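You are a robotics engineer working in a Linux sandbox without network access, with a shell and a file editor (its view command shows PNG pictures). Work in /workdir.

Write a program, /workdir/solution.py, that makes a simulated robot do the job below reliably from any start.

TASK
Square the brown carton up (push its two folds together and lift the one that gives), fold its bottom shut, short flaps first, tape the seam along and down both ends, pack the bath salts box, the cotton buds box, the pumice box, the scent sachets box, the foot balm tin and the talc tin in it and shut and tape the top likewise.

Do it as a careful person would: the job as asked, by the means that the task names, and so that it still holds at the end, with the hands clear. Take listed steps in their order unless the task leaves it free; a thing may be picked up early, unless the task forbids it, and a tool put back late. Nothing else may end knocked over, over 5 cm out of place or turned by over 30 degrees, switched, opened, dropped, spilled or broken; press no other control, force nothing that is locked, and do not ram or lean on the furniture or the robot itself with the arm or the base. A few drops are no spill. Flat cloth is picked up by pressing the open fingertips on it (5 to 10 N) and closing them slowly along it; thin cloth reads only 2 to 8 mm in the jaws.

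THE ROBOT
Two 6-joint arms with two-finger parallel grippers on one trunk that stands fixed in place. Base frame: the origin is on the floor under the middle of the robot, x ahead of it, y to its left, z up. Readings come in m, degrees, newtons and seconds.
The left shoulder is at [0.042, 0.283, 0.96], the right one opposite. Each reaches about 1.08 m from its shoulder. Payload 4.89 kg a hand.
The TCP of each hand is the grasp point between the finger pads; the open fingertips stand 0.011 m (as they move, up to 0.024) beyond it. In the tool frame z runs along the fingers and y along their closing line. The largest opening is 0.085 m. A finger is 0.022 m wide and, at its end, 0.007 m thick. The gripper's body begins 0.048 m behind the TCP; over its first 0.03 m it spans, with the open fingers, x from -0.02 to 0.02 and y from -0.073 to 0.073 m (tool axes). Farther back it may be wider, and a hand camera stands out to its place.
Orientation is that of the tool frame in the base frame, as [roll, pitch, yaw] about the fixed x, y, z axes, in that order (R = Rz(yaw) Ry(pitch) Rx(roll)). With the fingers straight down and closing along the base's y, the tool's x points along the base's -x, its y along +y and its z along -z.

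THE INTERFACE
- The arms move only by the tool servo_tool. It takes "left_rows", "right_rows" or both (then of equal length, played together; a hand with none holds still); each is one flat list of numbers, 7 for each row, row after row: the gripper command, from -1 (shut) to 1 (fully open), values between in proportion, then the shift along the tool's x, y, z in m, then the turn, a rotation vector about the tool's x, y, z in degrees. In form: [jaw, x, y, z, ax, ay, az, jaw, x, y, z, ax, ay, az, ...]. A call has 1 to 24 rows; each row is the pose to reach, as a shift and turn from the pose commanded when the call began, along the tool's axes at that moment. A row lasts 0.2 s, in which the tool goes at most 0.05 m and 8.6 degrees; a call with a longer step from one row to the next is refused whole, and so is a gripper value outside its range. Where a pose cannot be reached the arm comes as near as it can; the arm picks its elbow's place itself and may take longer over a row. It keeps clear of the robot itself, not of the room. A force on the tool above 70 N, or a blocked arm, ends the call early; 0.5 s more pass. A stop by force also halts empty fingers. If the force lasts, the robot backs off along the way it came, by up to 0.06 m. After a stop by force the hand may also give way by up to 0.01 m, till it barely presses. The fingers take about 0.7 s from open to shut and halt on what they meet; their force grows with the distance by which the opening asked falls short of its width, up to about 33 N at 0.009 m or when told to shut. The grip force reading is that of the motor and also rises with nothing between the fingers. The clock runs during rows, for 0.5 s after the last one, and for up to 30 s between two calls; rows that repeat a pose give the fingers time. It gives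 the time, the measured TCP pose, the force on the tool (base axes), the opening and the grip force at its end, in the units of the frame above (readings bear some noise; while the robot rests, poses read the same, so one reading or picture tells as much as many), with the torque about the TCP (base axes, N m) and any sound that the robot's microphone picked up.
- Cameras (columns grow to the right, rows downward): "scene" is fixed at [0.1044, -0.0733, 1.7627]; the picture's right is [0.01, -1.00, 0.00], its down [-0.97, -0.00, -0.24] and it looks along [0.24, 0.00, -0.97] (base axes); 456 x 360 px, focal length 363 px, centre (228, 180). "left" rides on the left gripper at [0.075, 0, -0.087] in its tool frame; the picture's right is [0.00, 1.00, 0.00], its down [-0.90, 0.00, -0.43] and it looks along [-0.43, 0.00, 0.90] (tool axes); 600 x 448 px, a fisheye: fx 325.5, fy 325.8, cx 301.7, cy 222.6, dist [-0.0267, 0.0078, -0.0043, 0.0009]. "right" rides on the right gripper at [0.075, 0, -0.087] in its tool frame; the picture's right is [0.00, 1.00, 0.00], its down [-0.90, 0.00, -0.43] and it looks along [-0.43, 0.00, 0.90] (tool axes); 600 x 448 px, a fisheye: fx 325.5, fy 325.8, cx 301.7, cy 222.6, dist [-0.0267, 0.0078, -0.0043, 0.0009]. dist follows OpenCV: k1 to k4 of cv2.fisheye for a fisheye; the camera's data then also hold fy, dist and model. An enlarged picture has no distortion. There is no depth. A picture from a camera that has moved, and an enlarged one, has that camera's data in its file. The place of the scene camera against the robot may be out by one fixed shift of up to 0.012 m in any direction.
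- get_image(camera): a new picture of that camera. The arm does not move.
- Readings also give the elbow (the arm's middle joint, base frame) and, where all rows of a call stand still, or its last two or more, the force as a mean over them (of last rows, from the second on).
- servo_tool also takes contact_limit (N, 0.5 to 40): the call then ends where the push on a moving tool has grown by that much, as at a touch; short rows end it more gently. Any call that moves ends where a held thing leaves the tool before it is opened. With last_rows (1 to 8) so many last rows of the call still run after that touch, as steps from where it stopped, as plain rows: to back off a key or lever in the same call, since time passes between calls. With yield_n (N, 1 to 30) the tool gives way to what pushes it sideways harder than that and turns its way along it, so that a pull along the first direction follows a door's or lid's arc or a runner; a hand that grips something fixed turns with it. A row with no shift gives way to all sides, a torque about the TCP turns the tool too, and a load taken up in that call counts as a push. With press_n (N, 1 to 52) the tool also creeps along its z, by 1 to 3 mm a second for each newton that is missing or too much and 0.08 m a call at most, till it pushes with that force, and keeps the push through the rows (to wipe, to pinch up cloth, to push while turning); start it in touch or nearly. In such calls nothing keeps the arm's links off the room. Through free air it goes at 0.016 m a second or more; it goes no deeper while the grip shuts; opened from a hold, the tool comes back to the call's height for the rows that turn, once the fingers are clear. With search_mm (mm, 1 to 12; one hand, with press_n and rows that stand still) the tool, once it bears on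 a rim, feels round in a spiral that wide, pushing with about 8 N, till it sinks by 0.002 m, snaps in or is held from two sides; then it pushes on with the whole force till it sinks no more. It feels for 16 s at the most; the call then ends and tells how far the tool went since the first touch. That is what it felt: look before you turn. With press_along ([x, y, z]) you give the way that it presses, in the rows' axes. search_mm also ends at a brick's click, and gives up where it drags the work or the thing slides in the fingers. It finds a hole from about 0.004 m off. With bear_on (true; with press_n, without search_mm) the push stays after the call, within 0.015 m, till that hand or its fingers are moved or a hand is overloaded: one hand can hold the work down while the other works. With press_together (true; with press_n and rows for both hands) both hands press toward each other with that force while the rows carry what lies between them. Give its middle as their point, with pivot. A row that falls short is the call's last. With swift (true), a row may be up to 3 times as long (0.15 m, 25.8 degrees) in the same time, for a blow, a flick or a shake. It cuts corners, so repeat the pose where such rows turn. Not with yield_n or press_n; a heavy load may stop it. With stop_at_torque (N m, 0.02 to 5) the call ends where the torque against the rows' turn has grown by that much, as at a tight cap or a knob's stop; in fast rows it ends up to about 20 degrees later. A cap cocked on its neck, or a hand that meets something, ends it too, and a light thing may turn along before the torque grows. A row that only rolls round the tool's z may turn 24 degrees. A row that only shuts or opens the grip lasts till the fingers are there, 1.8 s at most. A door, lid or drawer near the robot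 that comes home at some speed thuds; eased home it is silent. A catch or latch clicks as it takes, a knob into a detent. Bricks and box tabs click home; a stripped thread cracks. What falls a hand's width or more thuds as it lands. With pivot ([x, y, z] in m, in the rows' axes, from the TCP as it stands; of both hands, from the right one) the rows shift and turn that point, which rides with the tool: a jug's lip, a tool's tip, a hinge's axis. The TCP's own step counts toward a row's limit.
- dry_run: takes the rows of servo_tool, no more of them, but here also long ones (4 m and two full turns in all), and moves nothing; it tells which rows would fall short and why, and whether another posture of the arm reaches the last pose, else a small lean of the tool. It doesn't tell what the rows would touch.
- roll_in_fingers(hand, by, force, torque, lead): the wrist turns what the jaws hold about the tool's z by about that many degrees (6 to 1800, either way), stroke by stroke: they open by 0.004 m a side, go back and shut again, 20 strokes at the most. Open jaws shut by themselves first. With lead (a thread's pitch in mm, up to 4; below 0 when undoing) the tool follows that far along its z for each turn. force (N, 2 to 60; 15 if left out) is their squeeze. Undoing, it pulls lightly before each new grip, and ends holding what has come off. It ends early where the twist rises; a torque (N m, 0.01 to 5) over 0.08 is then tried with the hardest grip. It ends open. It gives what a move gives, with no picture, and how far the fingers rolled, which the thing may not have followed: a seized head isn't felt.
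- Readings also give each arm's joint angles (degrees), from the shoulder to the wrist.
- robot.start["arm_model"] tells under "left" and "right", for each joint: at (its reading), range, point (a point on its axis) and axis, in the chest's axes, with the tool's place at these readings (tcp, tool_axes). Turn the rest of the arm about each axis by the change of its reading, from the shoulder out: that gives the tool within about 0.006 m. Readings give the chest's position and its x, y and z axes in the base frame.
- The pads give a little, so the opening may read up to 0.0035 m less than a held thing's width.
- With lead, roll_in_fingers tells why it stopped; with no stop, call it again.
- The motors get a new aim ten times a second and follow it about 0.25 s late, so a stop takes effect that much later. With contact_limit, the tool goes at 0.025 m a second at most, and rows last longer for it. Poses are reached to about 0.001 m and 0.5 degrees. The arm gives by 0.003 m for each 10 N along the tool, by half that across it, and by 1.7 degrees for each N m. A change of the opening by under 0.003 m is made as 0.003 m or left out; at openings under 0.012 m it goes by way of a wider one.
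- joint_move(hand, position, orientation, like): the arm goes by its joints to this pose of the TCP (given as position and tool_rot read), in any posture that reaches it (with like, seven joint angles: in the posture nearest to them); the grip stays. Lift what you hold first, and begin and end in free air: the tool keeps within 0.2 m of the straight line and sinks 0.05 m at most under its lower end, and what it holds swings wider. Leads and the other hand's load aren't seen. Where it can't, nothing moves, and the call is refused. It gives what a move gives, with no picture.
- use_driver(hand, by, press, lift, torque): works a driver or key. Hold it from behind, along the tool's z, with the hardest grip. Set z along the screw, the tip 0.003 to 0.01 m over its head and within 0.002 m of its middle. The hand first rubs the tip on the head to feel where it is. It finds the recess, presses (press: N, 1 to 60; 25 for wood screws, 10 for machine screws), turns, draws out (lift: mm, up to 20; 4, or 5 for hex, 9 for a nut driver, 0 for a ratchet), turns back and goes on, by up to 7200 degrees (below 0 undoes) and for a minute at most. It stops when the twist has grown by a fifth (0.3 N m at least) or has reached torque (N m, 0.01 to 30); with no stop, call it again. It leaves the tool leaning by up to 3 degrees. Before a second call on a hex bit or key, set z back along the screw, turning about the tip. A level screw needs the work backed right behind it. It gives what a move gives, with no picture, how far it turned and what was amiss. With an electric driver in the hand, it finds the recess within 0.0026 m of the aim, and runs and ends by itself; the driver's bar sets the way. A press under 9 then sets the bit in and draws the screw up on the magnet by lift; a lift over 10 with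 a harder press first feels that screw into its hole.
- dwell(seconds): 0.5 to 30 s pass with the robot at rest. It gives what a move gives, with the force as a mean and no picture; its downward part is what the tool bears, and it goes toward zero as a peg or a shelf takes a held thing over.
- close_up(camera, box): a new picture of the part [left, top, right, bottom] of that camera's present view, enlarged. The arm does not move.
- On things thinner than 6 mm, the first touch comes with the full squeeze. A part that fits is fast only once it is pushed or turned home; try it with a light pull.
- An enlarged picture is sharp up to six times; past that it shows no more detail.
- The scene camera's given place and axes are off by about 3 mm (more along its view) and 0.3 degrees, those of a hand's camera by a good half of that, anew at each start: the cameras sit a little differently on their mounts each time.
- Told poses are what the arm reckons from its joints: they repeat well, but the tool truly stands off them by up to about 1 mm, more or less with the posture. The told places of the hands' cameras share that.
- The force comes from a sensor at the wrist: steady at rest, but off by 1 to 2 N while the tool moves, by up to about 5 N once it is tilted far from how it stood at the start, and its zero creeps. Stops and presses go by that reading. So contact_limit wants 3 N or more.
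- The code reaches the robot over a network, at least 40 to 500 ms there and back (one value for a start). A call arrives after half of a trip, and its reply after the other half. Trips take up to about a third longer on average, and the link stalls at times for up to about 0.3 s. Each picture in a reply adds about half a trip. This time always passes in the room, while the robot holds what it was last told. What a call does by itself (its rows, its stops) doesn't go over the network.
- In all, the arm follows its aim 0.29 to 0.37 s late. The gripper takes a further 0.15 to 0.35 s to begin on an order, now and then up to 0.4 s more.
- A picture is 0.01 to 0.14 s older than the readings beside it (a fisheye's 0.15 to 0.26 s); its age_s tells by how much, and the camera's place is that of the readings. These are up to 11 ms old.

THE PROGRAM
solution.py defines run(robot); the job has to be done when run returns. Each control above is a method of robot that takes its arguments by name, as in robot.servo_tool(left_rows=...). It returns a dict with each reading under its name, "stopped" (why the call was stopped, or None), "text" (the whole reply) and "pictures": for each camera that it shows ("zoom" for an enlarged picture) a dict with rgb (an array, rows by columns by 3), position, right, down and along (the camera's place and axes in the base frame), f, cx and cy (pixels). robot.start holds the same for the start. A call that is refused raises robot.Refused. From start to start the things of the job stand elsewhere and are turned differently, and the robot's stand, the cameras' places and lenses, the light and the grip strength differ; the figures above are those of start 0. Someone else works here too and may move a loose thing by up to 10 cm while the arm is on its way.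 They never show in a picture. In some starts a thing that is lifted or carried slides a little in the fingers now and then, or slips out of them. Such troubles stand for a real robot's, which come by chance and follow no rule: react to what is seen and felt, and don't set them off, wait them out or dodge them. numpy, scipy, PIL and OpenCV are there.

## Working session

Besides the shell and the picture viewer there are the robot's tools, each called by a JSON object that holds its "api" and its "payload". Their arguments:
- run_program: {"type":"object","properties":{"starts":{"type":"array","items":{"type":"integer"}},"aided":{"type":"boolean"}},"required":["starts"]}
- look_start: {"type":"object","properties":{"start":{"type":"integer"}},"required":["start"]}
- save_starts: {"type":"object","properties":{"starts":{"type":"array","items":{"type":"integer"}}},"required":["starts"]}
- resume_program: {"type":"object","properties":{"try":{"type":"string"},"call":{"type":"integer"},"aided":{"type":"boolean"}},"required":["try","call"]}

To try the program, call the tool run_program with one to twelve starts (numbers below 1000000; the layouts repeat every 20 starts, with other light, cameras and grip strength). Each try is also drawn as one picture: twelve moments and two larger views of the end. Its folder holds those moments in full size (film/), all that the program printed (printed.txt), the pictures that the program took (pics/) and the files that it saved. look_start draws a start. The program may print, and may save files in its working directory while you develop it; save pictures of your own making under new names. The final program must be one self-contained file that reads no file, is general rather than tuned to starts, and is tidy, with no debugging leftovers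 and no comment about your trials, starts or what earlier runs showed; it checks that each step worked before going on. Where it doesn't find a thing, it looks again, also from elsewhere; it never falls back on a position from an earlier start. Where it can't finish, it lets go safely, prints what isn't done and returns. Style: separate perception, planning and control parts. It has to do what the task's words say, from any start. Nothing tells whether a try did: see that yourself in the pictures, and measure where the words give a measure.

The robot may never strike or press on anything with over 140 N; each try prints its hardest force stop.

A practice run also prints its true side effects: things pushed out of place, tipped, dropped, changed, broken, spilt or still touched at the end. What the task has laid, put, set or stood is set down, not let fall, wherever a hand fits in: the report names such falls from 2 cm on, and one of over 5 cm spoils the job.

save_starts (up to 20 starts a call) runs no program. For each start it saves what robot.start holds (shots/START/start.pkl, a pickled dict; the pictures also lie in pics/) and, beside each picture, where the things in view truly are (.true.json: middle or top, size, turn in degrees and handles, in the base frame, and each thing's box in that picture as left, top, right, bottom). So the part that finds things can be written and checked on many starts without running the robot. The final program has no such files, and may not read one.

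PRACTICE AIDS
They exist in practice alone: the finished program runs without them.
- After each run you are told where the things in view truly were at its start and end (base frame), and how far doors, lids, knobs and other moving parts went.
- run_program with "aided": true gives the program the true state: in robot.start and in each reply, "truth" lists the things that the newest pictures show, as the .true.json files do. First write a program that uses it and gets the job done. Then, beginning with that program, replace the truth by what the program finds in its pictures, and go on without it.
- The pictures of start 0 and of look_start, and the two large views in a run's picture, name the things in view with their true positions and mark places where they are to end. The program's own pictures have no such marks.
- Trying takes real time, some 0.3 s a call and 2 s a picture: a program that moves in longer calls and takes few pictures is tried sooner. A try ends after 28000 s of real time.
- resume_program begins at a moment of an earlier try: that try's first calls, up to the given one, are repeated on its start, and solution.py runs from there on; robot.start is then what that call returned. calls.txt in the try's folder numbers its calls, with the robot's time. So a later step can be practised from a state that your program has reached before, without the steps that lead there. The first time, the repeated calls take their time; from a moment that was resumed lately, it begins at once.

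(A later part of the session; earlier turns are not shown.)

```bash
cd /workdir && cat dev/base.py dev/vis.py dev/sq.py dev/e8.py dev/e9.py dev/e16.py dev/e17.py dev/fl.py dev/gun.py dev/tp.py; cat lg.sh mk.sh tools_montage.py; ls runs
```

```text
import numpy as np, cv2, json, time
from scipy.spatial.transform import Rotation as Rot
np.set_printoptions(precision=4, suppress=True, linewidth=160)
_LOG=[]
def print(*a):
    if not _LOG: _LOG.append(open('log.txt','w'))
    _LOG[0].write(' '.join(str(x) for x in a)+'\n'); _LOG[0].flush()
def unit(v):
    v=np.asarray(v,float); return v/np.linalg.norm(v)
def rot(axis,deg): return Rot.from_rotvec(unit(axis)*np.radians(deg)).as_matrix()
X,Y,Z=np.eye(3)
def frame(z,y=None,x=None):
    z=unit(z)
    if y is not None:
        y=unit(np.asarray(y,float)-z*np.dot(y,z)); x=np.cross(y,z)
    else:
        x=unit(np.asarray(x,float)-z*np.dot(x,z)); y=np.cross(z,x)
    return np.column_stack([x,y,z])
def rpy(R): return Rot.from_matrix(R).as_euler('xyz',degrees=True)
def ang(Ra,Rb): return np.degrees(Rot.from_matrix(Ra.T@Rb).magnitude())
class Bot:
    def __init__(s,robot):
        s.r=robot; s.last=robot.start; s.cmd={}; s.jaw={}
        s.truth={}
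        s.note(robot.start)
        for h in ('left','right'):
            s.cmd[h]=s.pose(h); s.jaw[h]=float(np.clip(s.last[h+'_opening']/0.0425-1,-1,1))
            if s.last[h+'_grasp_force']>5: s.jaw[h]=-1.0
    def note(s,r):
        if 'left_position' in r:
            s.last=r
            for l in r['text'].split('\n'):
                if not l.startswith(('left_','right_','time_s','chest','left joints','right joints','stopped in','stops so far','taken')): print('  MSG',l[:200])
        for t in r.get('truth',[]) or []: s.truth[t['name']]=t
        return r
    def pose(s,h):
        return np.array(s.last[h+'_position'],float), Rot.from_euler('xyz',s.last[h+'_tool_rot'],degrees=True).as_matrix()
    def force(s,h): return np.array(s.last[h+'_ft_force'],float)
    def sync(s,h): s.cmd[h]=s.pose(h)
    def rows(s,h,poses):
        p0,R0=s.cmd[h]; out=[]
        for p,R,j in poses:
            out+=[float(j)]+list(map(float,R0.T@(p-p0)))+list(map(float,Rot.from_matrix(R0.T@R).as_rotvec(degrees=True)))
        return out
    def play(s,left=None,right=None,**kw):
        tr={h:v for h,v in (('left',left),('right',right)) if v}
        n=max(len(v) for v in tr.values())
        tr={h:v+[v[-1]]*(n-len(v)) for h,v in tr.items()}
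        for i in range(0,n,24):
            part={h:v[i:i+24] for h,v in tr.items()}
            r=s.note(s.r.servo_tool(**{h+'_rows':s.rows(h,v) for h,v in part.items()},**kw))
            for h,v in part.items():
                s.jaw[h]=v[-1][2]
                if r['stopped'] or 'hand out of reach' in r['text']: s.sync(h)
                else: s.cmd[h]=(v[-1][0].copy(),v[-1][1].copy())
            if r['stopped'] or 'hand out of reach' in r['text']:
                s.sync('left'); s.sync('right')
                print('STOP',(r['stopped'] or 'short')[:70]); break
        return r
    def path(s,h,way,step=0.045,turn=8.0):
        p0,R0=s.cmd[h]; j0=s.jaw[h]; out=[]
        for w in way:
            p,R,j=(list(w)+[None,None])[:3]
            p=p0 if p is None else np.asarray(p,float); R=R0 if R is None else R; j=j0 if j is None else j
            rv=Rot.from_matrix(R0.T@R).as_rotvec()
            n=int(max(1,np.ceil(np.linalg.norm(p-p0)/step-1e-9),np.ceil(np.degrees(np.linalg.norm(rv))/turn-1e-9)))
            for k in range(1,n+1):
                out.append((p0+(p-p0)*k/n,R0@Rot.from_rotvec(rv*k/n).as_matrix(),j))
            p0,R0,j0=p,R,j
        return out
    def go(s,h,p=None,R=None,j=None,step=0.045,turn=8.0,**kw):
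        return s.play(**{h:s.path(h,[(p,R,j)],step,turn)},**kw)
    def both(s,L,Rr,step=0.045,turn=8.0,**kw):
        return s.play(left=s.path('left',L,step,turn),right=s.path('right',Rr,step,turn),**kw)
    def grip(s,h,j,n=4):
        p,R=s.cmd[h]; return s.play(**{h:[(p,R,j)]*n})
    def pic(s,cam): return s.note(s.r.get_image(camera=cam))['pictures'][cam]
    def zoom(s,cam,box): return s.note(s.r.close_up(camera=cam,box=[float(v) for v in box]))['pictures']['zoom']
    def show(s,tag,*hands):
        for h in hands or ('left','right'):
            p,R=s.pose(h)
            f=lambda v,k=1,d=1:'['+' '.join('%.*f'%(d,x*k) for x in v)+']'
            print(tag,h[0],f(p,1e3),'e',f(p-s.cmd[h][0],1e3),'%.1f'%ang(R,s.cmd[h][1]),'F',f(s.force(h)),'T',f(s.last[h+'_wrist_torque'],1,2),'o%.1f'%(s.last[h+'_opening']*1e3),s.last[h+'_grasp_force'])
CAM_P=np.array([0.075,0,-0.087]); CAM_R=np.column_stack([[0,1,0],[-0.9035,0,-0.4285],[-0.4285,0,0.9035]])
def cam_pose(pos,target,down):
    along=unit(np.asarray(target,float)-pos); d=unit(np.asarray(down,float)-along*np.dot(down,along)); C=np.column_stack([np.cross(d,along),d,along])
    R=Rot.from_matrix(C@CAM_R.T).as_matrix(); return np.asarray(pos,float)-R@CAM_P,R
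DOWN=frame(-Z,y=Y)

ZB=0.748
def walls(b,cam='scene',box=None):
    b.truth={}
    if box: b.zoom(cam,box)
    else: b.pic(cam)
    sh=lambda k:''.join(w[0] if w not in('back','bottom') else {'back':'k','bottom':'B'}[w] for w in k.split()[2:]) or 'C'
    print('   ',' '.join('%s=%s'%(sh(k),v.get('now') if 'now' in v else (v.get('centre') or v.get('top'),v.get('yaw'),v.get('tilt'))) for k,v in sorted(b.truth.items()) if k.startswith('brown')))
import numpy as np, cv2, json
np.set_printoptions(precision=4, suppress=True, linewidth=160)
def load(f):
    d=json.load(open(f[:-4]+'.json')); p={k:(np.array(v) if isinstance(v,list) else v) for k,v in d.items()}
    p['rgb']=cv2.imread(f)[:,:,::-1].copy(); return p
def axes(p):
    C=np.column_stack([p['right'],p['down'],p['along']]).astype(float); u,s,vt=np.linalg.svd(C); return u@vt
def project(p,P):
    P=np.asarray(P,float); q=(P-p['position'])@axes(p)
    if p.get('model')=='fisheye':
        r=np.hypot(q[...,0],q[...,1]); th=np.arctan2(r,q[...,2]); k=p['dist']
        d=th*(1+k[0]*th**2+k[1]*th**4+k[2]*th**6+k[3]*th**8)/np.maximum(r,1e-9)
        return np.stack([p['cx']+p['f']*d*q[...,0],p['cy']+p['fy']*d*q[...,1]],-1)
    z=np.maximum(q[...,2],1e-6)
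    return np.stack([p['cx']+p['f']*q[...,0]/z,p['cy']+p['f']*q[...,1]/z],-1)
def ray(p,uv):
    uv=np.asarray(uv,float); a=(uv[...,0]-p['cx'])/p['f']; b=(uv[...,1]-p['cy'])/p.get('fy',p['f'])
    if p.get('model')=='fisheye':
        d=np.hypot(a,b); th=d.copy(); k=p['dist']
        for _ in range(8): th=d/(1+k[0]*th**2+k[1]*th**4+k[2]*th**6+k[3]*th**8)
        s=np.sin(th)/np.maximum(d,1e-9); q=np.stack([a*s,b*s,np.cos(th)],-1)
    else: q=np.stack([a,b,np.ones_like(a)],-1)
    return q@axes(p).T
def hit(p,uv,z):
    d=ray(p,uv); return p['position']+d*((z-p['position'][2])/d[...,2])[...,None]
def rect(p,o,ex,ey,w,h,res):
    j,i=np.meshgrid(np.arange(int(w/res)),np.arange(int(h/res)))
    P=np.asarray(o,float)+j[...,None]*res*np.asarray(ex,float)+i[...,None]*res*np.asarray(ey,float)
    uv=project(p,P).astype(np.float32)-0.5
    return cv2.remap(p['rgb'],uv[...,0],uv[...,1],cv2.INTER_LINEAR)
def grid(im,res,x0,y0,step=0.01,sy=1):
    im=im.copy(); ov=im.copy(); n=step/res
    for k in range(int(im.shape[1]/n)+1):
        cv2.line(ov,(int(k*n),0),(int(k*n),im.shape[0]),(0,255,0),1)
        if k%2==0: cv2.putText(im,'%d'%round((x0+k*step)*1000),(int(k*n)+1,10),0,0.35,(255,255,0),1)
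    for k in range(int(im.shape[0]/n)+1):
        cv2.line(ov,(0,int(k*n)),(im.shape[1],int(k*n)),(0,255,0),1)
        if k%2==0: cv2.putText(im,'%d'%round((y0+sy*k*step)*1000),(1,int(k*n)-1),0,0.35,(255,255,0),1)
    return cv2.addWeighted(im,0.8,ov,0.2,0)
def tipl(j): return 0.011+0.013*np.sqrt(max(0,1-((j+1)/2)**2.2)) if j<1 else 0.011
def square5(b,robot):
    c=np.array([0.444,0.254,ZB])
    RL=frame(-Z,x=Y); RR=frame(-Z,x=-Y)
    j=0.2; tip=0.0206
    b.both([(c+[0,0.19,0.12],RL,j)],[(c+[0,-0.11,0.1],RR,j),(c+[0,-0.11,0.045],RR,j)])
    b.go('right',c+[0,-0.11,0.02],contact_limit=4)
    b.go('right',b.cmd['right'][0]-0.0025*Z,step=0.001); b.show('press','right')
    b.go('right',b.cmd['right'][0]+0.03*Y,step=0.006); b.show('drag','right')
    b.go('right',b.cmd['right'][0]+0.03*Z); walls(b)
    c=np.array(b.truth['brown carton']['centre'])*[1,1,0]+ZB*Z
    S=c+[0,0.11,0]; Hb=c+[0,-0.11,0.003]; M=c+[0,-0.26,0]
    h=tip+0.0015
    b.both([(S+[0,0.022,0.06],RL),(S+[0,0.022,h],)],[(M+[0,-0.022,0.06],),(M+[0,-0.022,h],)])
    b.both([(S+[0,0.0075,h],RL)],[(M+[0,-0.0075,h],RR)],step=0.005); b.show('push')
    def poses(a,bb,pre):
        ar,br=np.radians([a,bb])
        ps=Hb+[0,0.22*np.cos(ar),0.22*np.sin(ar)]; pm=Hb+[0,-0.15*np.cos(br),0.15*np.sin(br)]
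        d=unit(ps-pm); t=0.003*np.sin(np.radians(a+bb)/2)
        R1=rot(X,-max(0,bb-70))@RL; R2=rot(X,max(0,a-70))@RR
        return (ps+d*(t-pre)+R1@np.array([0.011,0,-tip+0.0025]),R1,j),(pm-d*(t-pre)+R2@np.array([0.011,0,-tip+0.0015]),R2,j)
    def through(keys):
        keys=np.array(keys,float); L=[];Rr=[]
        for k0,k1 in zip(keys[:-1],keys[1:]):
            n=int(np.ceil(max(abs(k1[0]-k0[0])/2,abs(k1[1]-k0[1])/3)))
            for i in range(1,n+1):
                l,r=poses(*(k0+(k1-k0)*i/n)); L.append(l); Rr.append(r)
        b.play(left=L,right=Rr); b.show('a%d b%d'%tuple(keys[-1][:2]))
    through([(2,0,.0035),(10,0,.003),(22,0,.001),(30,5,0.001),(33,20,0.001),(35,40,0.001),(38,52,0.001),(42,68,.001),(45,85,.001),(46,89,.001)]); walls(b)
    through([(46,89,.001),(38,70,.001),(20,70,.001),(6,72,.001),(3,66,0)]); 
    b.both([(b.cmd['left'][0]+[0,0.015,0],),(b.cmd['left'][0]+[0,0.015,0.12],)],[(b.cmd['right'][0]+[0,-0.04,0],),(b.cmd['right'][0]+[0,-0.06,0.03],)],step=0.01); walls(b)
def quarter(b,robot,c,a,half,h0,h1,sign,tau=52,j=0.3,squeeze=0.0025):
    """a: axis to left hand; c: centre xy on board; rotation by sign*90 about a"""
    tip=0.0198; t=np.radians(tau)
    def pose(side,phi,gap,dz=0,lift=True):
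        f=np.radians(phi); Q=rot(a,sign*(phi-45)); n=a*side
        back=n*np.cos(t)+Q@Z*np.sin(t); x=unit(n-back*np.dot(n,back)); R=frame(-back,x=x)
        h=h0*np.cos(f)+h1*np.sin(f)+dz
        return (c+h*Z+n*(half+gap)+0.011*x+back*tip,R,j)
    b.both([pose(1,0,0.035,0.08),pose(1,0,0.035)],[pose(-1,0,0.045,0.08),pose(-1,0,0.045)]); b.show('q ready')
    f0={h:b.force(h) for h in ('left','right')}
    def rel(tag): print(tag,b.force('left')-f0['left'],b.force('right')-f0['right'])
    b.both([pose(1,0,0.0)],[pose(-1,0,0.0)],step=0.005); rel('touch')
    b.both([pose(1,0,-squeeze)],[pose(-1,0,-squeeze)],step=0.002); rel('squeeze'); walls(b)
    ph=np.arange(0,91,5); dz=[0.008]*len(ph)
    b.play(left=[pose(1,p,-squeeze,d) for p,d in zip(ph,dz)],right=[pose(-1,p,-squeeze,d) for p,d in zip(ph,dz)]); rel('turned'); walls(b)
    b.both([pose(1,90,-squeeze,0)],[pose(-1,90,-squeeze,0)],step=0.002); rel('down')
    b.both([pose(1,90,0.03)],[pose(-1,90,0.03)],step=0.005); walls(b)
    b.both([pose(1,90,0.05,0.1)],[pose(-1,90,0.05,0.1)])
def centre(b):
    T=b.truth; g=lambda n:np.array(T[n]['centre']) if n in T else None
    for p,q in (('brown carton left wall','brown carton right wall'),('brown carton','brown carton back wall')):
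        if g(p) is not None and g(q) is not None: return (g(p)+g(q))/2
def run(robot):
    b=Bot(robot); j=0.4; tip=0.0187
    (pl,ol),(pr,orr)=flaps(b,['left bottom flap','right bottom flap'])
    e=unit(pl-pr)
    def P(be,k=1,gap=0,lev=0.062):
        o=unit(ol*(1-k)+e*k)
        return flap_pose(pl,o,be,lev,25,j,tip,gap),flap_pose(pr,-o,be,lev,25,j,tip,gap)
    l,r=P(0,0,0.02); b.both([l],[r]); b.note(robot.dwell(seconds=0.5)); f0=[b.force('left'),b.force('right')]
    def arc(b0,b1,k0=1,k1=1):
        n=max(4,int(abs(b1-b0)/5)+1); s=list(zip(np.linspace(b0,b1,n),np.linspace(k0,k1,n)))
        r=b.play(left=[P(*x)[0] for x in s],right=[P(*x)[1] for x in s]); b.note(robot.dwell(seconds=0.5)); print(b1,b.force('left')-f0[0],b.force('right')-f0[1]); lookall(b)
        return not r['stopped'] and np.linalg.norm(b.force('left')-f0[0])<25
    arc(0,3,0,0); arc(3,6,0,1)
    for b0,b1 in [(6,15),(15,35),(35,60),(60,80),(80,95),(95,115),(115,130),(130,142)]:
        if not arc(b0,b1): break
    arc(b1,90); arc(90,60)
    b.both([(b.cmd['left'][0]+0.08*Z+0.03*ol,)],[(b.cmd['right'][0]+0.08*Z+0.03*orr,)],step=0.02); lookall(b)
def sz(b,P,half):
    pic=b.r.start['pictures'].get('scene') or b.pic('scene'); q=np.array([pic['right'],pic['down'],pic['along']])@(P-pic['position']); uv=np.array([pic['cx'],pic['cy']])+pic['f']*q[:2]/q[2]
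    return b.zoom('scene',[uv[0]-half*1.27,uv[1]-half,uv[0]+half*1.27,uv[1]+half])
def run(robot):
    b=Bot(robot)
    c=np.array([0.3995,0.2585,0.925]); e=rot(Z,-82.5)@X; w=np.cross(Z,e)
    def A(be,out=0,j=-1,lam=60):
        r=np.radians(be); d=Z*np.cos(r)+w*np.sin(r); n=-w*np.cos(r)+Z*np.sin(r); l=np.radians(lam); back=-e*np.sin(l)+d*np.cos(l)
        return (c-w*0.075+n*0.0015+d*0.061-0.103*e+back*out,frame(-back,x=-e*np.cos(l)-d*np.sin(l)),j)
    RR=frame(-Z,x=e); jb=-0.06
    def B(be,gap=0,up=0,s=-0.01):
        r=np.radians(be); d=Z*np.cos(r)-w*np.sin(r); n=w*np.cos(r)+Z*np.sin(r)
        return (c+w*0.075+d*0.055+n*(0.003+gap)-0.02*w+(0.0215+up)*Z+s*e,RR,jb)
    RH=frame(-Z,x=-w); H=lambda z:(c+0.022*w+z*Z+Z*0.011,RH,1.0)
    b.both([(b.cmd['left'][0]+0.06*Z,)],[(b.cmd['right'][0]+0.04*Z,)])
    l=A(0,0.08,0)
    b.play(right=jpath(b,'right',[H(0.1)]),left=jpath(b,'left',[(l[0]+0.03*Z,l[1],0),l])); b.show('swung')
    b.both([A(0,0,0)],[H(0.03)],step=0.02); b.note(robot.dwell(seconds=0.5)); f0=[b.force('left'),b.force('right')]
    def rep(t): b.note(robot.dwell(seconds=0.5)); print(t,b.force('left')-f0[0],b.last['left_wrist_torque'],b.force('right')-f0[1],b.last['left_opening']); lookall(b)
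    b.go('right',*H(-0.007),step=0.01); b.grip('left',-1); rep('hold')
    b.play(left=[A(x) for x in range(5,41,5)]); rep(40)
    b.play(left=[A(x) for x in range(45,71,5)]); rep(70)
    b.go('right',*H(0.1),step=0.02); rep('up')
    b.play(right=jpath(b,'right',[B(0,0.015,0.04)])); b.go('right',*B(0,0.015)); b.go('right',*B(0),step=0.006); rep('B')
    b.play(right=[B(x) for x in range(5,41,5)]); rep(40)
    b.play(right=[B(x) for x in range(45,71,5)]); rep(70)
    b.grip('left',-0.7); b.go('left',*A(70,0.07,-0.7),step=0.02); rep('out')
    b.play(right=[B(x) for x in (75,80,85,88)]); rep(88)
    b.play(right=[B(90)]); rep(90); b.show('hold','right')
    # outline of the hand
    p=np.array([0.42,0.42,1.2]); zt=unit([-0.3,-1,0])
    b.go('left',b.cmd['left'][0]+0.2*Z)
    for R,j in ((frame(zt,x=np.cross(zt,Z)),-1),(frame(zt,x=Z),-1),(frame(zt,x=Z),0.0),(frame(zt,x=Z),1)):
        b.play(left=jpath(b,'left',[(p,R,j)])); b.grip('left',j); b.show('outline','left'); print(rpy(R)); b.pic('scene')
    g=np.array([0.458,0.516,0.777]); G=rot(Z,-2)
    grip=np.array([-0.055,-0.0165,0.0]); Rg=DOWN
    p=g+G@grip; R=G@Rg
    b.play(left=jpath(b,'left',[(np.array([p[0],p[1],1.08]),R,0.3)]))
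    b.play(left=b.path('left',[(p+0.1*Z,R,0.3),(p,R,0.3)])); b.show('at')
    b.grip('left',-1); b.show('grip','left')
    b.go('left',p+0.03*Z,step=0.015); b.go('left',p+0.3*Z+0.05*Y)
    b.play(left=jpath(b,'left',[gun_tool(c-0.2*e+0.0*Z,e,60,grip,Rg),gun_tool(c-0.15*e-0.04*Z,e,60,grip,Rg)])); b.show('ready','left'); lookall(b)
def run(robot):
    try: run2(robot)
    except SystemExit: pass
def run2(robot):
    b=Bot(robot)
    c=np.array([0.3955,0.245,0.925]); e=rot(Z,-84)@X; w=np.cross(Z,e); E=np.array([e,w,Z])
    def bear(F,n=10):
        p,R=b.cmd['right']; r=b.play(right=[(p,R,b.jaw['right'])]*n,press_n=F,press_along=list(map(float,R.T@-Z)),bear_on=True); b.sync('right'); b.show('bear','right')
    bear(24)
    G=lambda *a:gun_row(c,e,*a)
    def rep(t):
        r=roller_now(b,GRIP,DOWN)-c; p,R=b.cmd['left']; rc=p+R@DOWN.T@(ROLLER-GRIP)-c
        print(t,'cmd',np.round(E@rc*1e3,1),'is',np.round(E@r*1e3,1),'F',np.round(E@(b.force('left')-f0),1),'M',np.round(E@(np.array(b.last['left_wrist_torque'])-t0),2)[1],'R',np.round(E@b.force('right'),1),'o',b.last['left_opening'])
    def run_(keys,t): b.play(left=[G(*k) for k in keys]); rep(t)
    b.go('left',*G(-0.14,-0.056,45)); b.note(robot.dwell(seconds=0.5)); f0=b.force('left'); t0=np.array(b.last['left_wrist_torque']); rep('free')
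    s0=-0.127; F=6; FT=8; zt=0.015; zd=-0.056
    def seg(keys,t,n):
        rows=[]
        for k0,k1,m in zip(keys[:-1],keys[1:],n): rows+=lerp(k0,k1,m)
        run_(rows,t)
        if b.last['left_opening']>0.0235: raise SystemExit
    seg([(-0.14,zd,45,0,0),(s0,zd,45,0,0),(s0,zd,45,0,F)],'press',(3,3))
    seg([(s0,zd,45,0,F),(s0,-0.005,45,0,F)],'wall',(7,))
    seg([(s0,-0.005,45,0,F),(s0,-0.003,48,0,0),(s0+0.002,0.008,56,0,0),(s0+0.009,0.016,65,0,0),(-0.108,0.017,75,90,0),(-0.108,zt,75,90,FT)],'over',(2,2,2,2,3))
    seg([(-0.108,zt,75,90,FT),(-0.06,zt,75,90,FT)],'top',(6,))
    o=e*0.342-w*0.94; back=Z*0.4226+o*0.9063; RH=frame(-back,x=o); H=lambda z:(c+0.05*e-0.055*w+(z+0.013)*Z+back*0.0235,RH,-0.5)
    b.sync('right'); b.grip('right',0.2); b.go('right',b.cmd['right'][0]+0.06*Z+0.03*e,step=0.03); rep('left it')
    b.play(right=jpath(b,'right',[cam_pose(c-0.12*w+0.1*e+0.1*Z,c-0.1*e,Z),H(0.06),H(0.02)])); b.go('right',*H(0.0),step=0.01); bear(24,12); rep('held')
    s1=0.124
    seg([(-0.06,zt,75,90,FT),(0.02,zt,75,90,FT)],'top',(7,))
    seg([(0.02,zt,75,90,FT),(0.106,zt,75,90,FT)],'top',(8,))
    seg([(0.106,zt,75,90,FT),(0.108,0.017,78,90,0),(0.119,0.015,105,90,0),(s1+0.003,0.005,130,90,0),(s1+0.003,-0.008,155,180,0),(s1,-0.008,155,180,F)],'over',(2,4,4,4,3))
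    seg([(s1,-0.008,155,180,F),(s1,-0.03,155,180,F)],'wall',(3,))
    seg([(s1,-0.03,155,180,F),(s1,zd,155,180,F)],'wall',(4,))
    run_(lerp((s1,zd,155,180,F),(s1+0.004,zd,155,180,0),3),'off')
    run_(lerp((s1+0.004,zd,155,180,0),(s1+0.008,zd-0.02,140,180,0),4),'tilt')
    run_(lerp((s1+0.008,zd-0.02,140,180,0),(s1+0.02,zd-0.02,128,180,0),4),'tilt')
    for d in (0.04,0.06,0.08,0.1):
        run_(lerp((s1+d-0.02,zd-0.02,128,180,0),(s1+d,zd-0.02,128,180,0),2),'out')
    b.go('right',b.cmd['right'][0]+0.03*Z,step=0.015); b.go('right',b.cmd['right'][0]-0.03*w)
    b.go('left',*G(s1+0.09,0.06,120)); print('A'); b.go('left',*G(0.0,0.1,90)); print('B'); b.go('left',*G(-0.25,0.1,70)); print('C',b.last['left_joint angles'])
    g=np.array([0.458,0.516,0.777]); Gm=rot(Z,-2); p=g+Gm@GRIP; Rr=Gm@DOWN
    b.play(left=jpath(b,'left',[(p+0.3*Z+0.05*Y,Rr)])); print('D',b.last['left_joint angles']); b.go('left',p+0.02*Z); b.go('left',p-0.003*Z,contact_limit=4); b.show('down','left'); b.grip('left',0.2); b.go('left',p+0.15*Z)
    b.go('right',b.cmd['right'][0]+0.15*Z)
    b.play(right=jpath(b,'right',[cam_pose(c-0.1*w+0.27*e+0.1*Z,c+0.07*e,Z)]),left=jpath(b,'left',[cam_pose(c-0.27*e+0.12*Z,c-0.07*e,Z)]))
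    zoom_at(b,'right',c+0.08*e-0.02*Z,130); zoom_at(b,'left',c-0.08*e-0.02*Z,130); lookall(b)
def sz(b,P,half):
    pic=b.r.start['pictures']['scene']; q=np.array([pic['right'],pic['down'],pic['along']])@(P-pic['position']); uv=np.array([pic['cx'],pic['cy']])+pic['f']*q[:2]/q[2]
    return b.zoom('scene',[uv[0]-half*1.27,uv[1]-half,uv[0]+half*1.27,uv[1]+half])
def run(robot):
    b=Bot(robot); T={t['name']:t for t in robot.start['truth']}
    b.play(right=jpath(b,'right',[(np.array([0.3,-0.65,1.1]),frame(-Z,x=X))]))
    p=np.array([0.42,-0.1,1.15]); zt=-Y; cam=np.array(robot.start['pictures']['scene']['position']); v=unit((cam-p)*[1,0,1])
    for R,j in ((frame(zt,x=np.cross(zt,v)),-1),(frame(zt,x=v),-1),(frame(zt,x=v),0.2),(frame(zt,x=v),1)):
        b.play(left=jpath(b,'left',[(p,R,j)])); b.grip('left',j); b.show('outline','left'); print(R.tolist()); sz(b,p+0.09*Y,75)
    t=T['red tape gun']; g=np.array(t['centre']); G=rot(Z,t['yaw']); print(t)
    p=g+G@np.array([-0.04,-0.0165,0.0]); R=G@DOWN
    b.play(left=jpath(b,'left',[(np.array([p[0],p[1],1.08]),R,0.3)])); b.pic('scene')
    b.go('left',p+0.12*Z); b.pic('left'); b.go('left',p); b.grip('left',-1); b.show('grip','left'); b.pic('left')
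    b.go('left',p+0.25*Z); b.pic('left')
    b.go('left',p+0.002*Z); b.grip('left',0.3); b.go('left',p+0.15*Z)
def T(b,n): return b.truth['brown carton '+n]
def flap_pose(piv,out,beta,lever,lean,j,tip,gap=0.0,cam=1):
    be=np.radians(beta); d=Z*np.cos(be)-out*np.sin(be); n=out*np.cos(be)+Z*np.sin(be)
    l=np.radians(lean); back=Z*np.cos(l)+out*np.sin(l); x=out*np.cos(l)-Z*np.sin(l)
    return (piv+d*lever+n*(0.0015+gap+0.011*abs(np.dot(x,n)))+back*tip,frame(-back,x=x*cam),j)
def flaps(b,names):
    c=(np.array(T(b,names[0])['pivot'])+T(b,names[1])['pivot'])/2; res=[]
    for n in names:
        p=np.array(T(b,n)['pivot']); o=unit(np.cross(T(b,n)['axis'],Z)); o*=np.sign(np.dot(o,p-c)); res.append((p,o))
    return res
def lookall(b):
    T0=dict(b.truth); walls(b); T0.update(b.truth); b.truth=T0
ROLLER=np.array([0.1412,-0.0497,0.0])
def gun_axes(e,al):
    a=np.radians(al); u=e*np.cos(a)-Z*np.sin(a); v=-e*np.sin(a)-Z*np.cos(a)
    return np.column_stack([u,v,np.cross(u,v)])
def gun_tool(r,e,al,grip,Rg):
    G=gun_axes(e,al); return r+G@(grip-ROLLER),G@Rg
def roller_now(b,grip,Rg):
    p,R=b.pose('left'); return p+R@Rg.T@(ROLLER-grip)
def aim(b,cam,P,half):
    pic=b.last_pic.get(cam)
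def zoom_at(b,h,P,half):
    p,R=b.pose(h); q=CAM_R.T@(R.T@(P-p)-CAM_P); r=np.hypot(q[0],q[1]); th=np.arctan2(r,q[2]); uv=np.array([301.7,222.6])+325.5*th*q[:2]/r
    uv=np.clip(uv,[half*1.33,half],[600-half*1.33,448-half])
    return b.zoom(h,[uv[0]-half*1.33,uv[1]-half,uv[0]+half*1.33,uv[1]+half])
GRIP=np.array([-0.055,-0.0165,0.0])
def gun_row(c,e,s,z,al,nu=90,F=0):
    a=np.radians(al-9.6); lv=np.array([np.cos(a),-np.sin(a)]); pv=np.array([np.sin(a),np.cos(a)]); n=np.array([-np.cos(np.radians(nu)),np.sin(np.radians(nu))])*F
    d=lv*(lv@n)*0.0003+pv*(pv@n)*0.0024
    return gun_tool(c+(s-d[0])*e+(z-d[1])*Z,e,al,GRIP,DOWN)+(-1,)
def lerp(a,z,n): return [np.array(a,float)+(np.array(z,float)-a)*k/n for k in range(1,n+1)]
#!/bin/bash
d=${1:-$(./last.sh)}; date; cat $d/log.txt | sed 's/i=(.*None)//; s/ T \[[^o]*o/ o/; s/ e \[[^F]*F/ F/; s/[a-z][Bt]f=-\?0.[0-3] *//g; s/STOP stopped in row/STOP/; s/: the force on the tool changed.*//' | cut -c1-${2:-220}
#!/bin/bash
cat dev/base.py "$@" > solution.py; python3 -m py_compile solution.py
import sys,cv2,numpy as np
def montage(files,cols,scale,out,labels=None):
    ims=[]
    for i,f in enumerate(files):
        im=cv2.imread(f) if isinstance(f,str) else f
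        im=cv2.resize(im,None,fx=scale,fy=scale,interpolation=cv2.INTER_CUBIC if scale>1 else cv2.INTER_AREA)
        lab=labels[i] if labels else (f[-28:] if isinstance(f,str) else str(i))
        cv2.putText(im,lab,(3,13),0,0.42,(0,255,255),1)
        ims.append(im)
    h=max(i.shape[0] for i in ims); w=max(i.shape[1] for i in ims)
    rows=(len(ims)+cols-1)//cols
    M=np.zeros((rows*h,cols*w,3),np.uint8)
    for k,im in enumerate(ims):
        M[k//cols*h:k//cols*h+im.shape[0],k%cols*w:k%cols*w+im.shape[1]]=im
    cv2.imwrite(out,M)
if __name__=='__main__':
    montage(sys.argv[4:],int(sys.argv[2]),float(sys.argv[3]),sys.argv[1])
002_start1
003_start9
004_start1
005_start5
006_start5
007_start5
008_start5
009_start5
010_start5
011_start5
012_start5
013_start5
014_start5
015_start5
016_start5
017_start5
018_start5
019_start5
020_start5
021_start5
022_start5
023_start5
024_start5
025_start5
026_start5
027_start5
028_start5
029_start5
030_start5
031_start5
032_start5
033_start0
033_start5
```

View /workdir/start0/pics/000_scene.png

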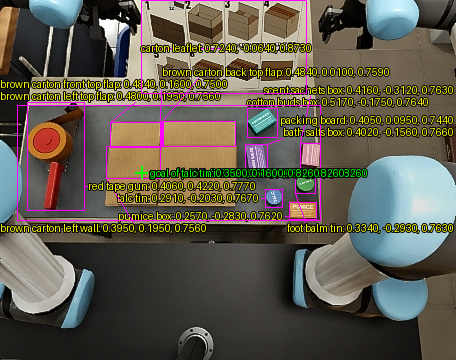

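View /workdir/runs/032_start5/film.png

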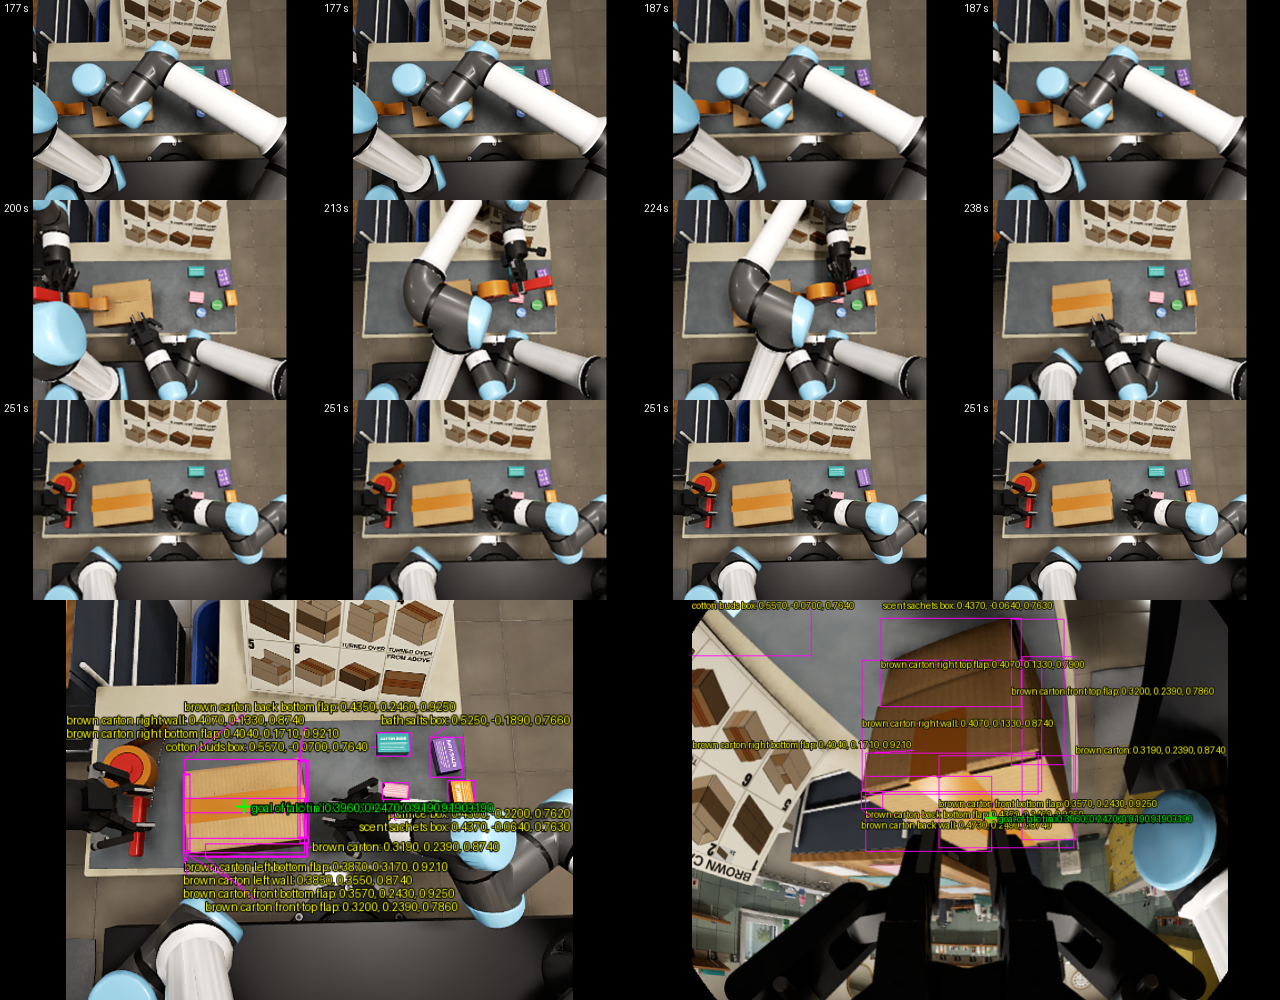

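```bash
cd /workdir && python3 tools_montage.py tmp/m.png 5 0.85 $(for i in $(seq 0 19); do echo shots/$i/pics/000_scene.png; done); ls shots/0 shots/0/pics; cat tmp/o1.txt tmp/o2.txt
```

```text
shots/0:
pics
start.pkl

shots/0/pics:
000_left.json
000_left.png
000_left.true.json
000_right.json
000_right.png
000_right.true.json
000_scene.json
000_scene.png
000_scene.true.json
(0.405, 0.095, -90) bottom 41 ok>8mm: 1
  (0, 0.05, -135) min 10 | solo 41 A 60 BC 10 (-1, 1, 1, -20) D 41 (0.07, 45, 50, 1)
  (0, 0.1, -135) min 2 | solo 39 A 50 BC 2 (-1, 1, 1, -20) D 39 (0.07, 45, 50, 1)
(0.405, 0.095, -90) top 32 ok>8mm: 1
  (-0.04, 0.1, -120) min 11 | solo 15 A 47 BC 11 (-1, 1, 1, -20) D 15 (0.07, 90, 50, 1)
  (-0.04, 0.05, -120) min 8 | solo 23 A 49 BC 8 (-1, 1, 1, -20) D 23 (0.07, 45, 50, 1)
(0.455, 0.195, -90) bottom 52 ok>8mm: 0
  (-0.04, 0.1, -120) min -22 | solo 34 A 45 BC -22 (-1, 1, 1, 0) D 34 (0.07, 45, 50, 1)
  (0, 0.05, -135) min -24 | solo 29 A 42 BC -24 (-1, 1, 1, 0) D 45 (0.07, 45, 50, 1)
(0.455, 0.195, -90) top 48 ok>8mm: 0
  (-0.04, 0, -120) min -2 | solo 22 A 61 BC -2 (-1, 1, 1, -20) D 22 (0.07, 45, 50, 1)
  (-0.04, -0.05, -120) min -10 | solo 30 A 57 BC -10 (-1, 1, 1, -20) D 30 (0.07, 45, 50, 1)
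(0.555, 0.195, -90) bottom 60 ok>8mm: 0
  (-0.04, 0.1, -120) min -30 | solo 41 A 54 BC -30 (-1, 1, 1, 0) D 41 (0.07, 45, 50, 1)
  (-0.04, 0.05, -120) min -33 | solo 36 A 63 BC -33 (-1, 1, 1, 0) D 36 (0.07, 45, 50, 1)
(0.555, 0.195, -90) top 54 ok>8mm: 0
  (-0.04, 0.1, -120) min -30 | solo 32 A 54 BC -30 (-1, 1, 1, 0) D 35 (0.07, 45, 50, 1)
  (-0.04, -0.05, -105) min -30 | solo 22 A 80 BC -30 (-1, 1, 1, -20) D 22 (0.07, 45, 50, 1)
(0.444, 0.04, -90) bottom 43 ok>8mm: 2
  (0, 0.1, -135) min 15 | solo 38 A 62 BC 15 (-1, 1, 1, -20) D 38 (0.07, 45, 50, 1)
  (0, 0.05, -135) min 10 | solo 32 A 62 BC 10 (-1, 1, 1, -20) D 32 (0.07, 45, 50, 1)
(0.444, 0.04, -90) top 34 ok>8mm: 1
  (0, 0.1, -135) min 15 | solo 35 A 62 BC 15 (-1, 1, 1, -20) D 35 (0.07, 45, 50, 1)
  (0, 0.05, -135) min -0 | solo 32 A 49 BC -0 (-1, 1, 1, -20) D 32 (0.07, 45, 50, 1)
(0.672, 0.099, -135) bottom 45 ok>8mm: 0
  (-0.04, -0.05, -60) min -52 | solo 22 A 91 BC -52 (-1, 1, 1, 0) D 22 (0.07, 45, 50, 1)
  (0.04, -0.05, -60) min -56 | solo 29 A 91 BC -56 (1, 1, 1, 0) D 29 (0.07, 45, 50, 1)
(0.672, 0.099, -135) top 45 ok>8mm: 0
  (-0.04, 0, -60) min -50 | solo 21 A 91 BC -50 (-1, 1, 1, 0) D 21 (0.07, 45, 50, 1)
  (-0.04, -0.05, -60) min -52 | solo 22 A 91 BC -52 (-1, 1, 1, 0) D 22 (0.07, 45, 50, 1)
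(0.815, 0.1, -135) bottom 21 ok>8mm: 0
  (0.04, -0.05, -60) min -180 | solo 34 A 59 BC -180 (1, 1, 1, 20) D 34 (0.07, 45, 50, 1)
  (0, -0.05, -60) min -180 | solo 30 A 80 BC -180 (1, 1, 1, 20) D 30 (0.07, 45, 50, 1)
(0.815, 0.1, -135) top 24 ok>8mm: 0
  (0, -0.05, -60) min -68 | solo 30 A 91 BC -68 (1, 1, 1, 20) D 30 (0.07, 0, 50, 1)
  (0.04, -0.05, -60) min -180 | solo 7 A 69 BC -180 (1, 1, 1, 20) D 34 (0.07, -45, 50, 1)
```

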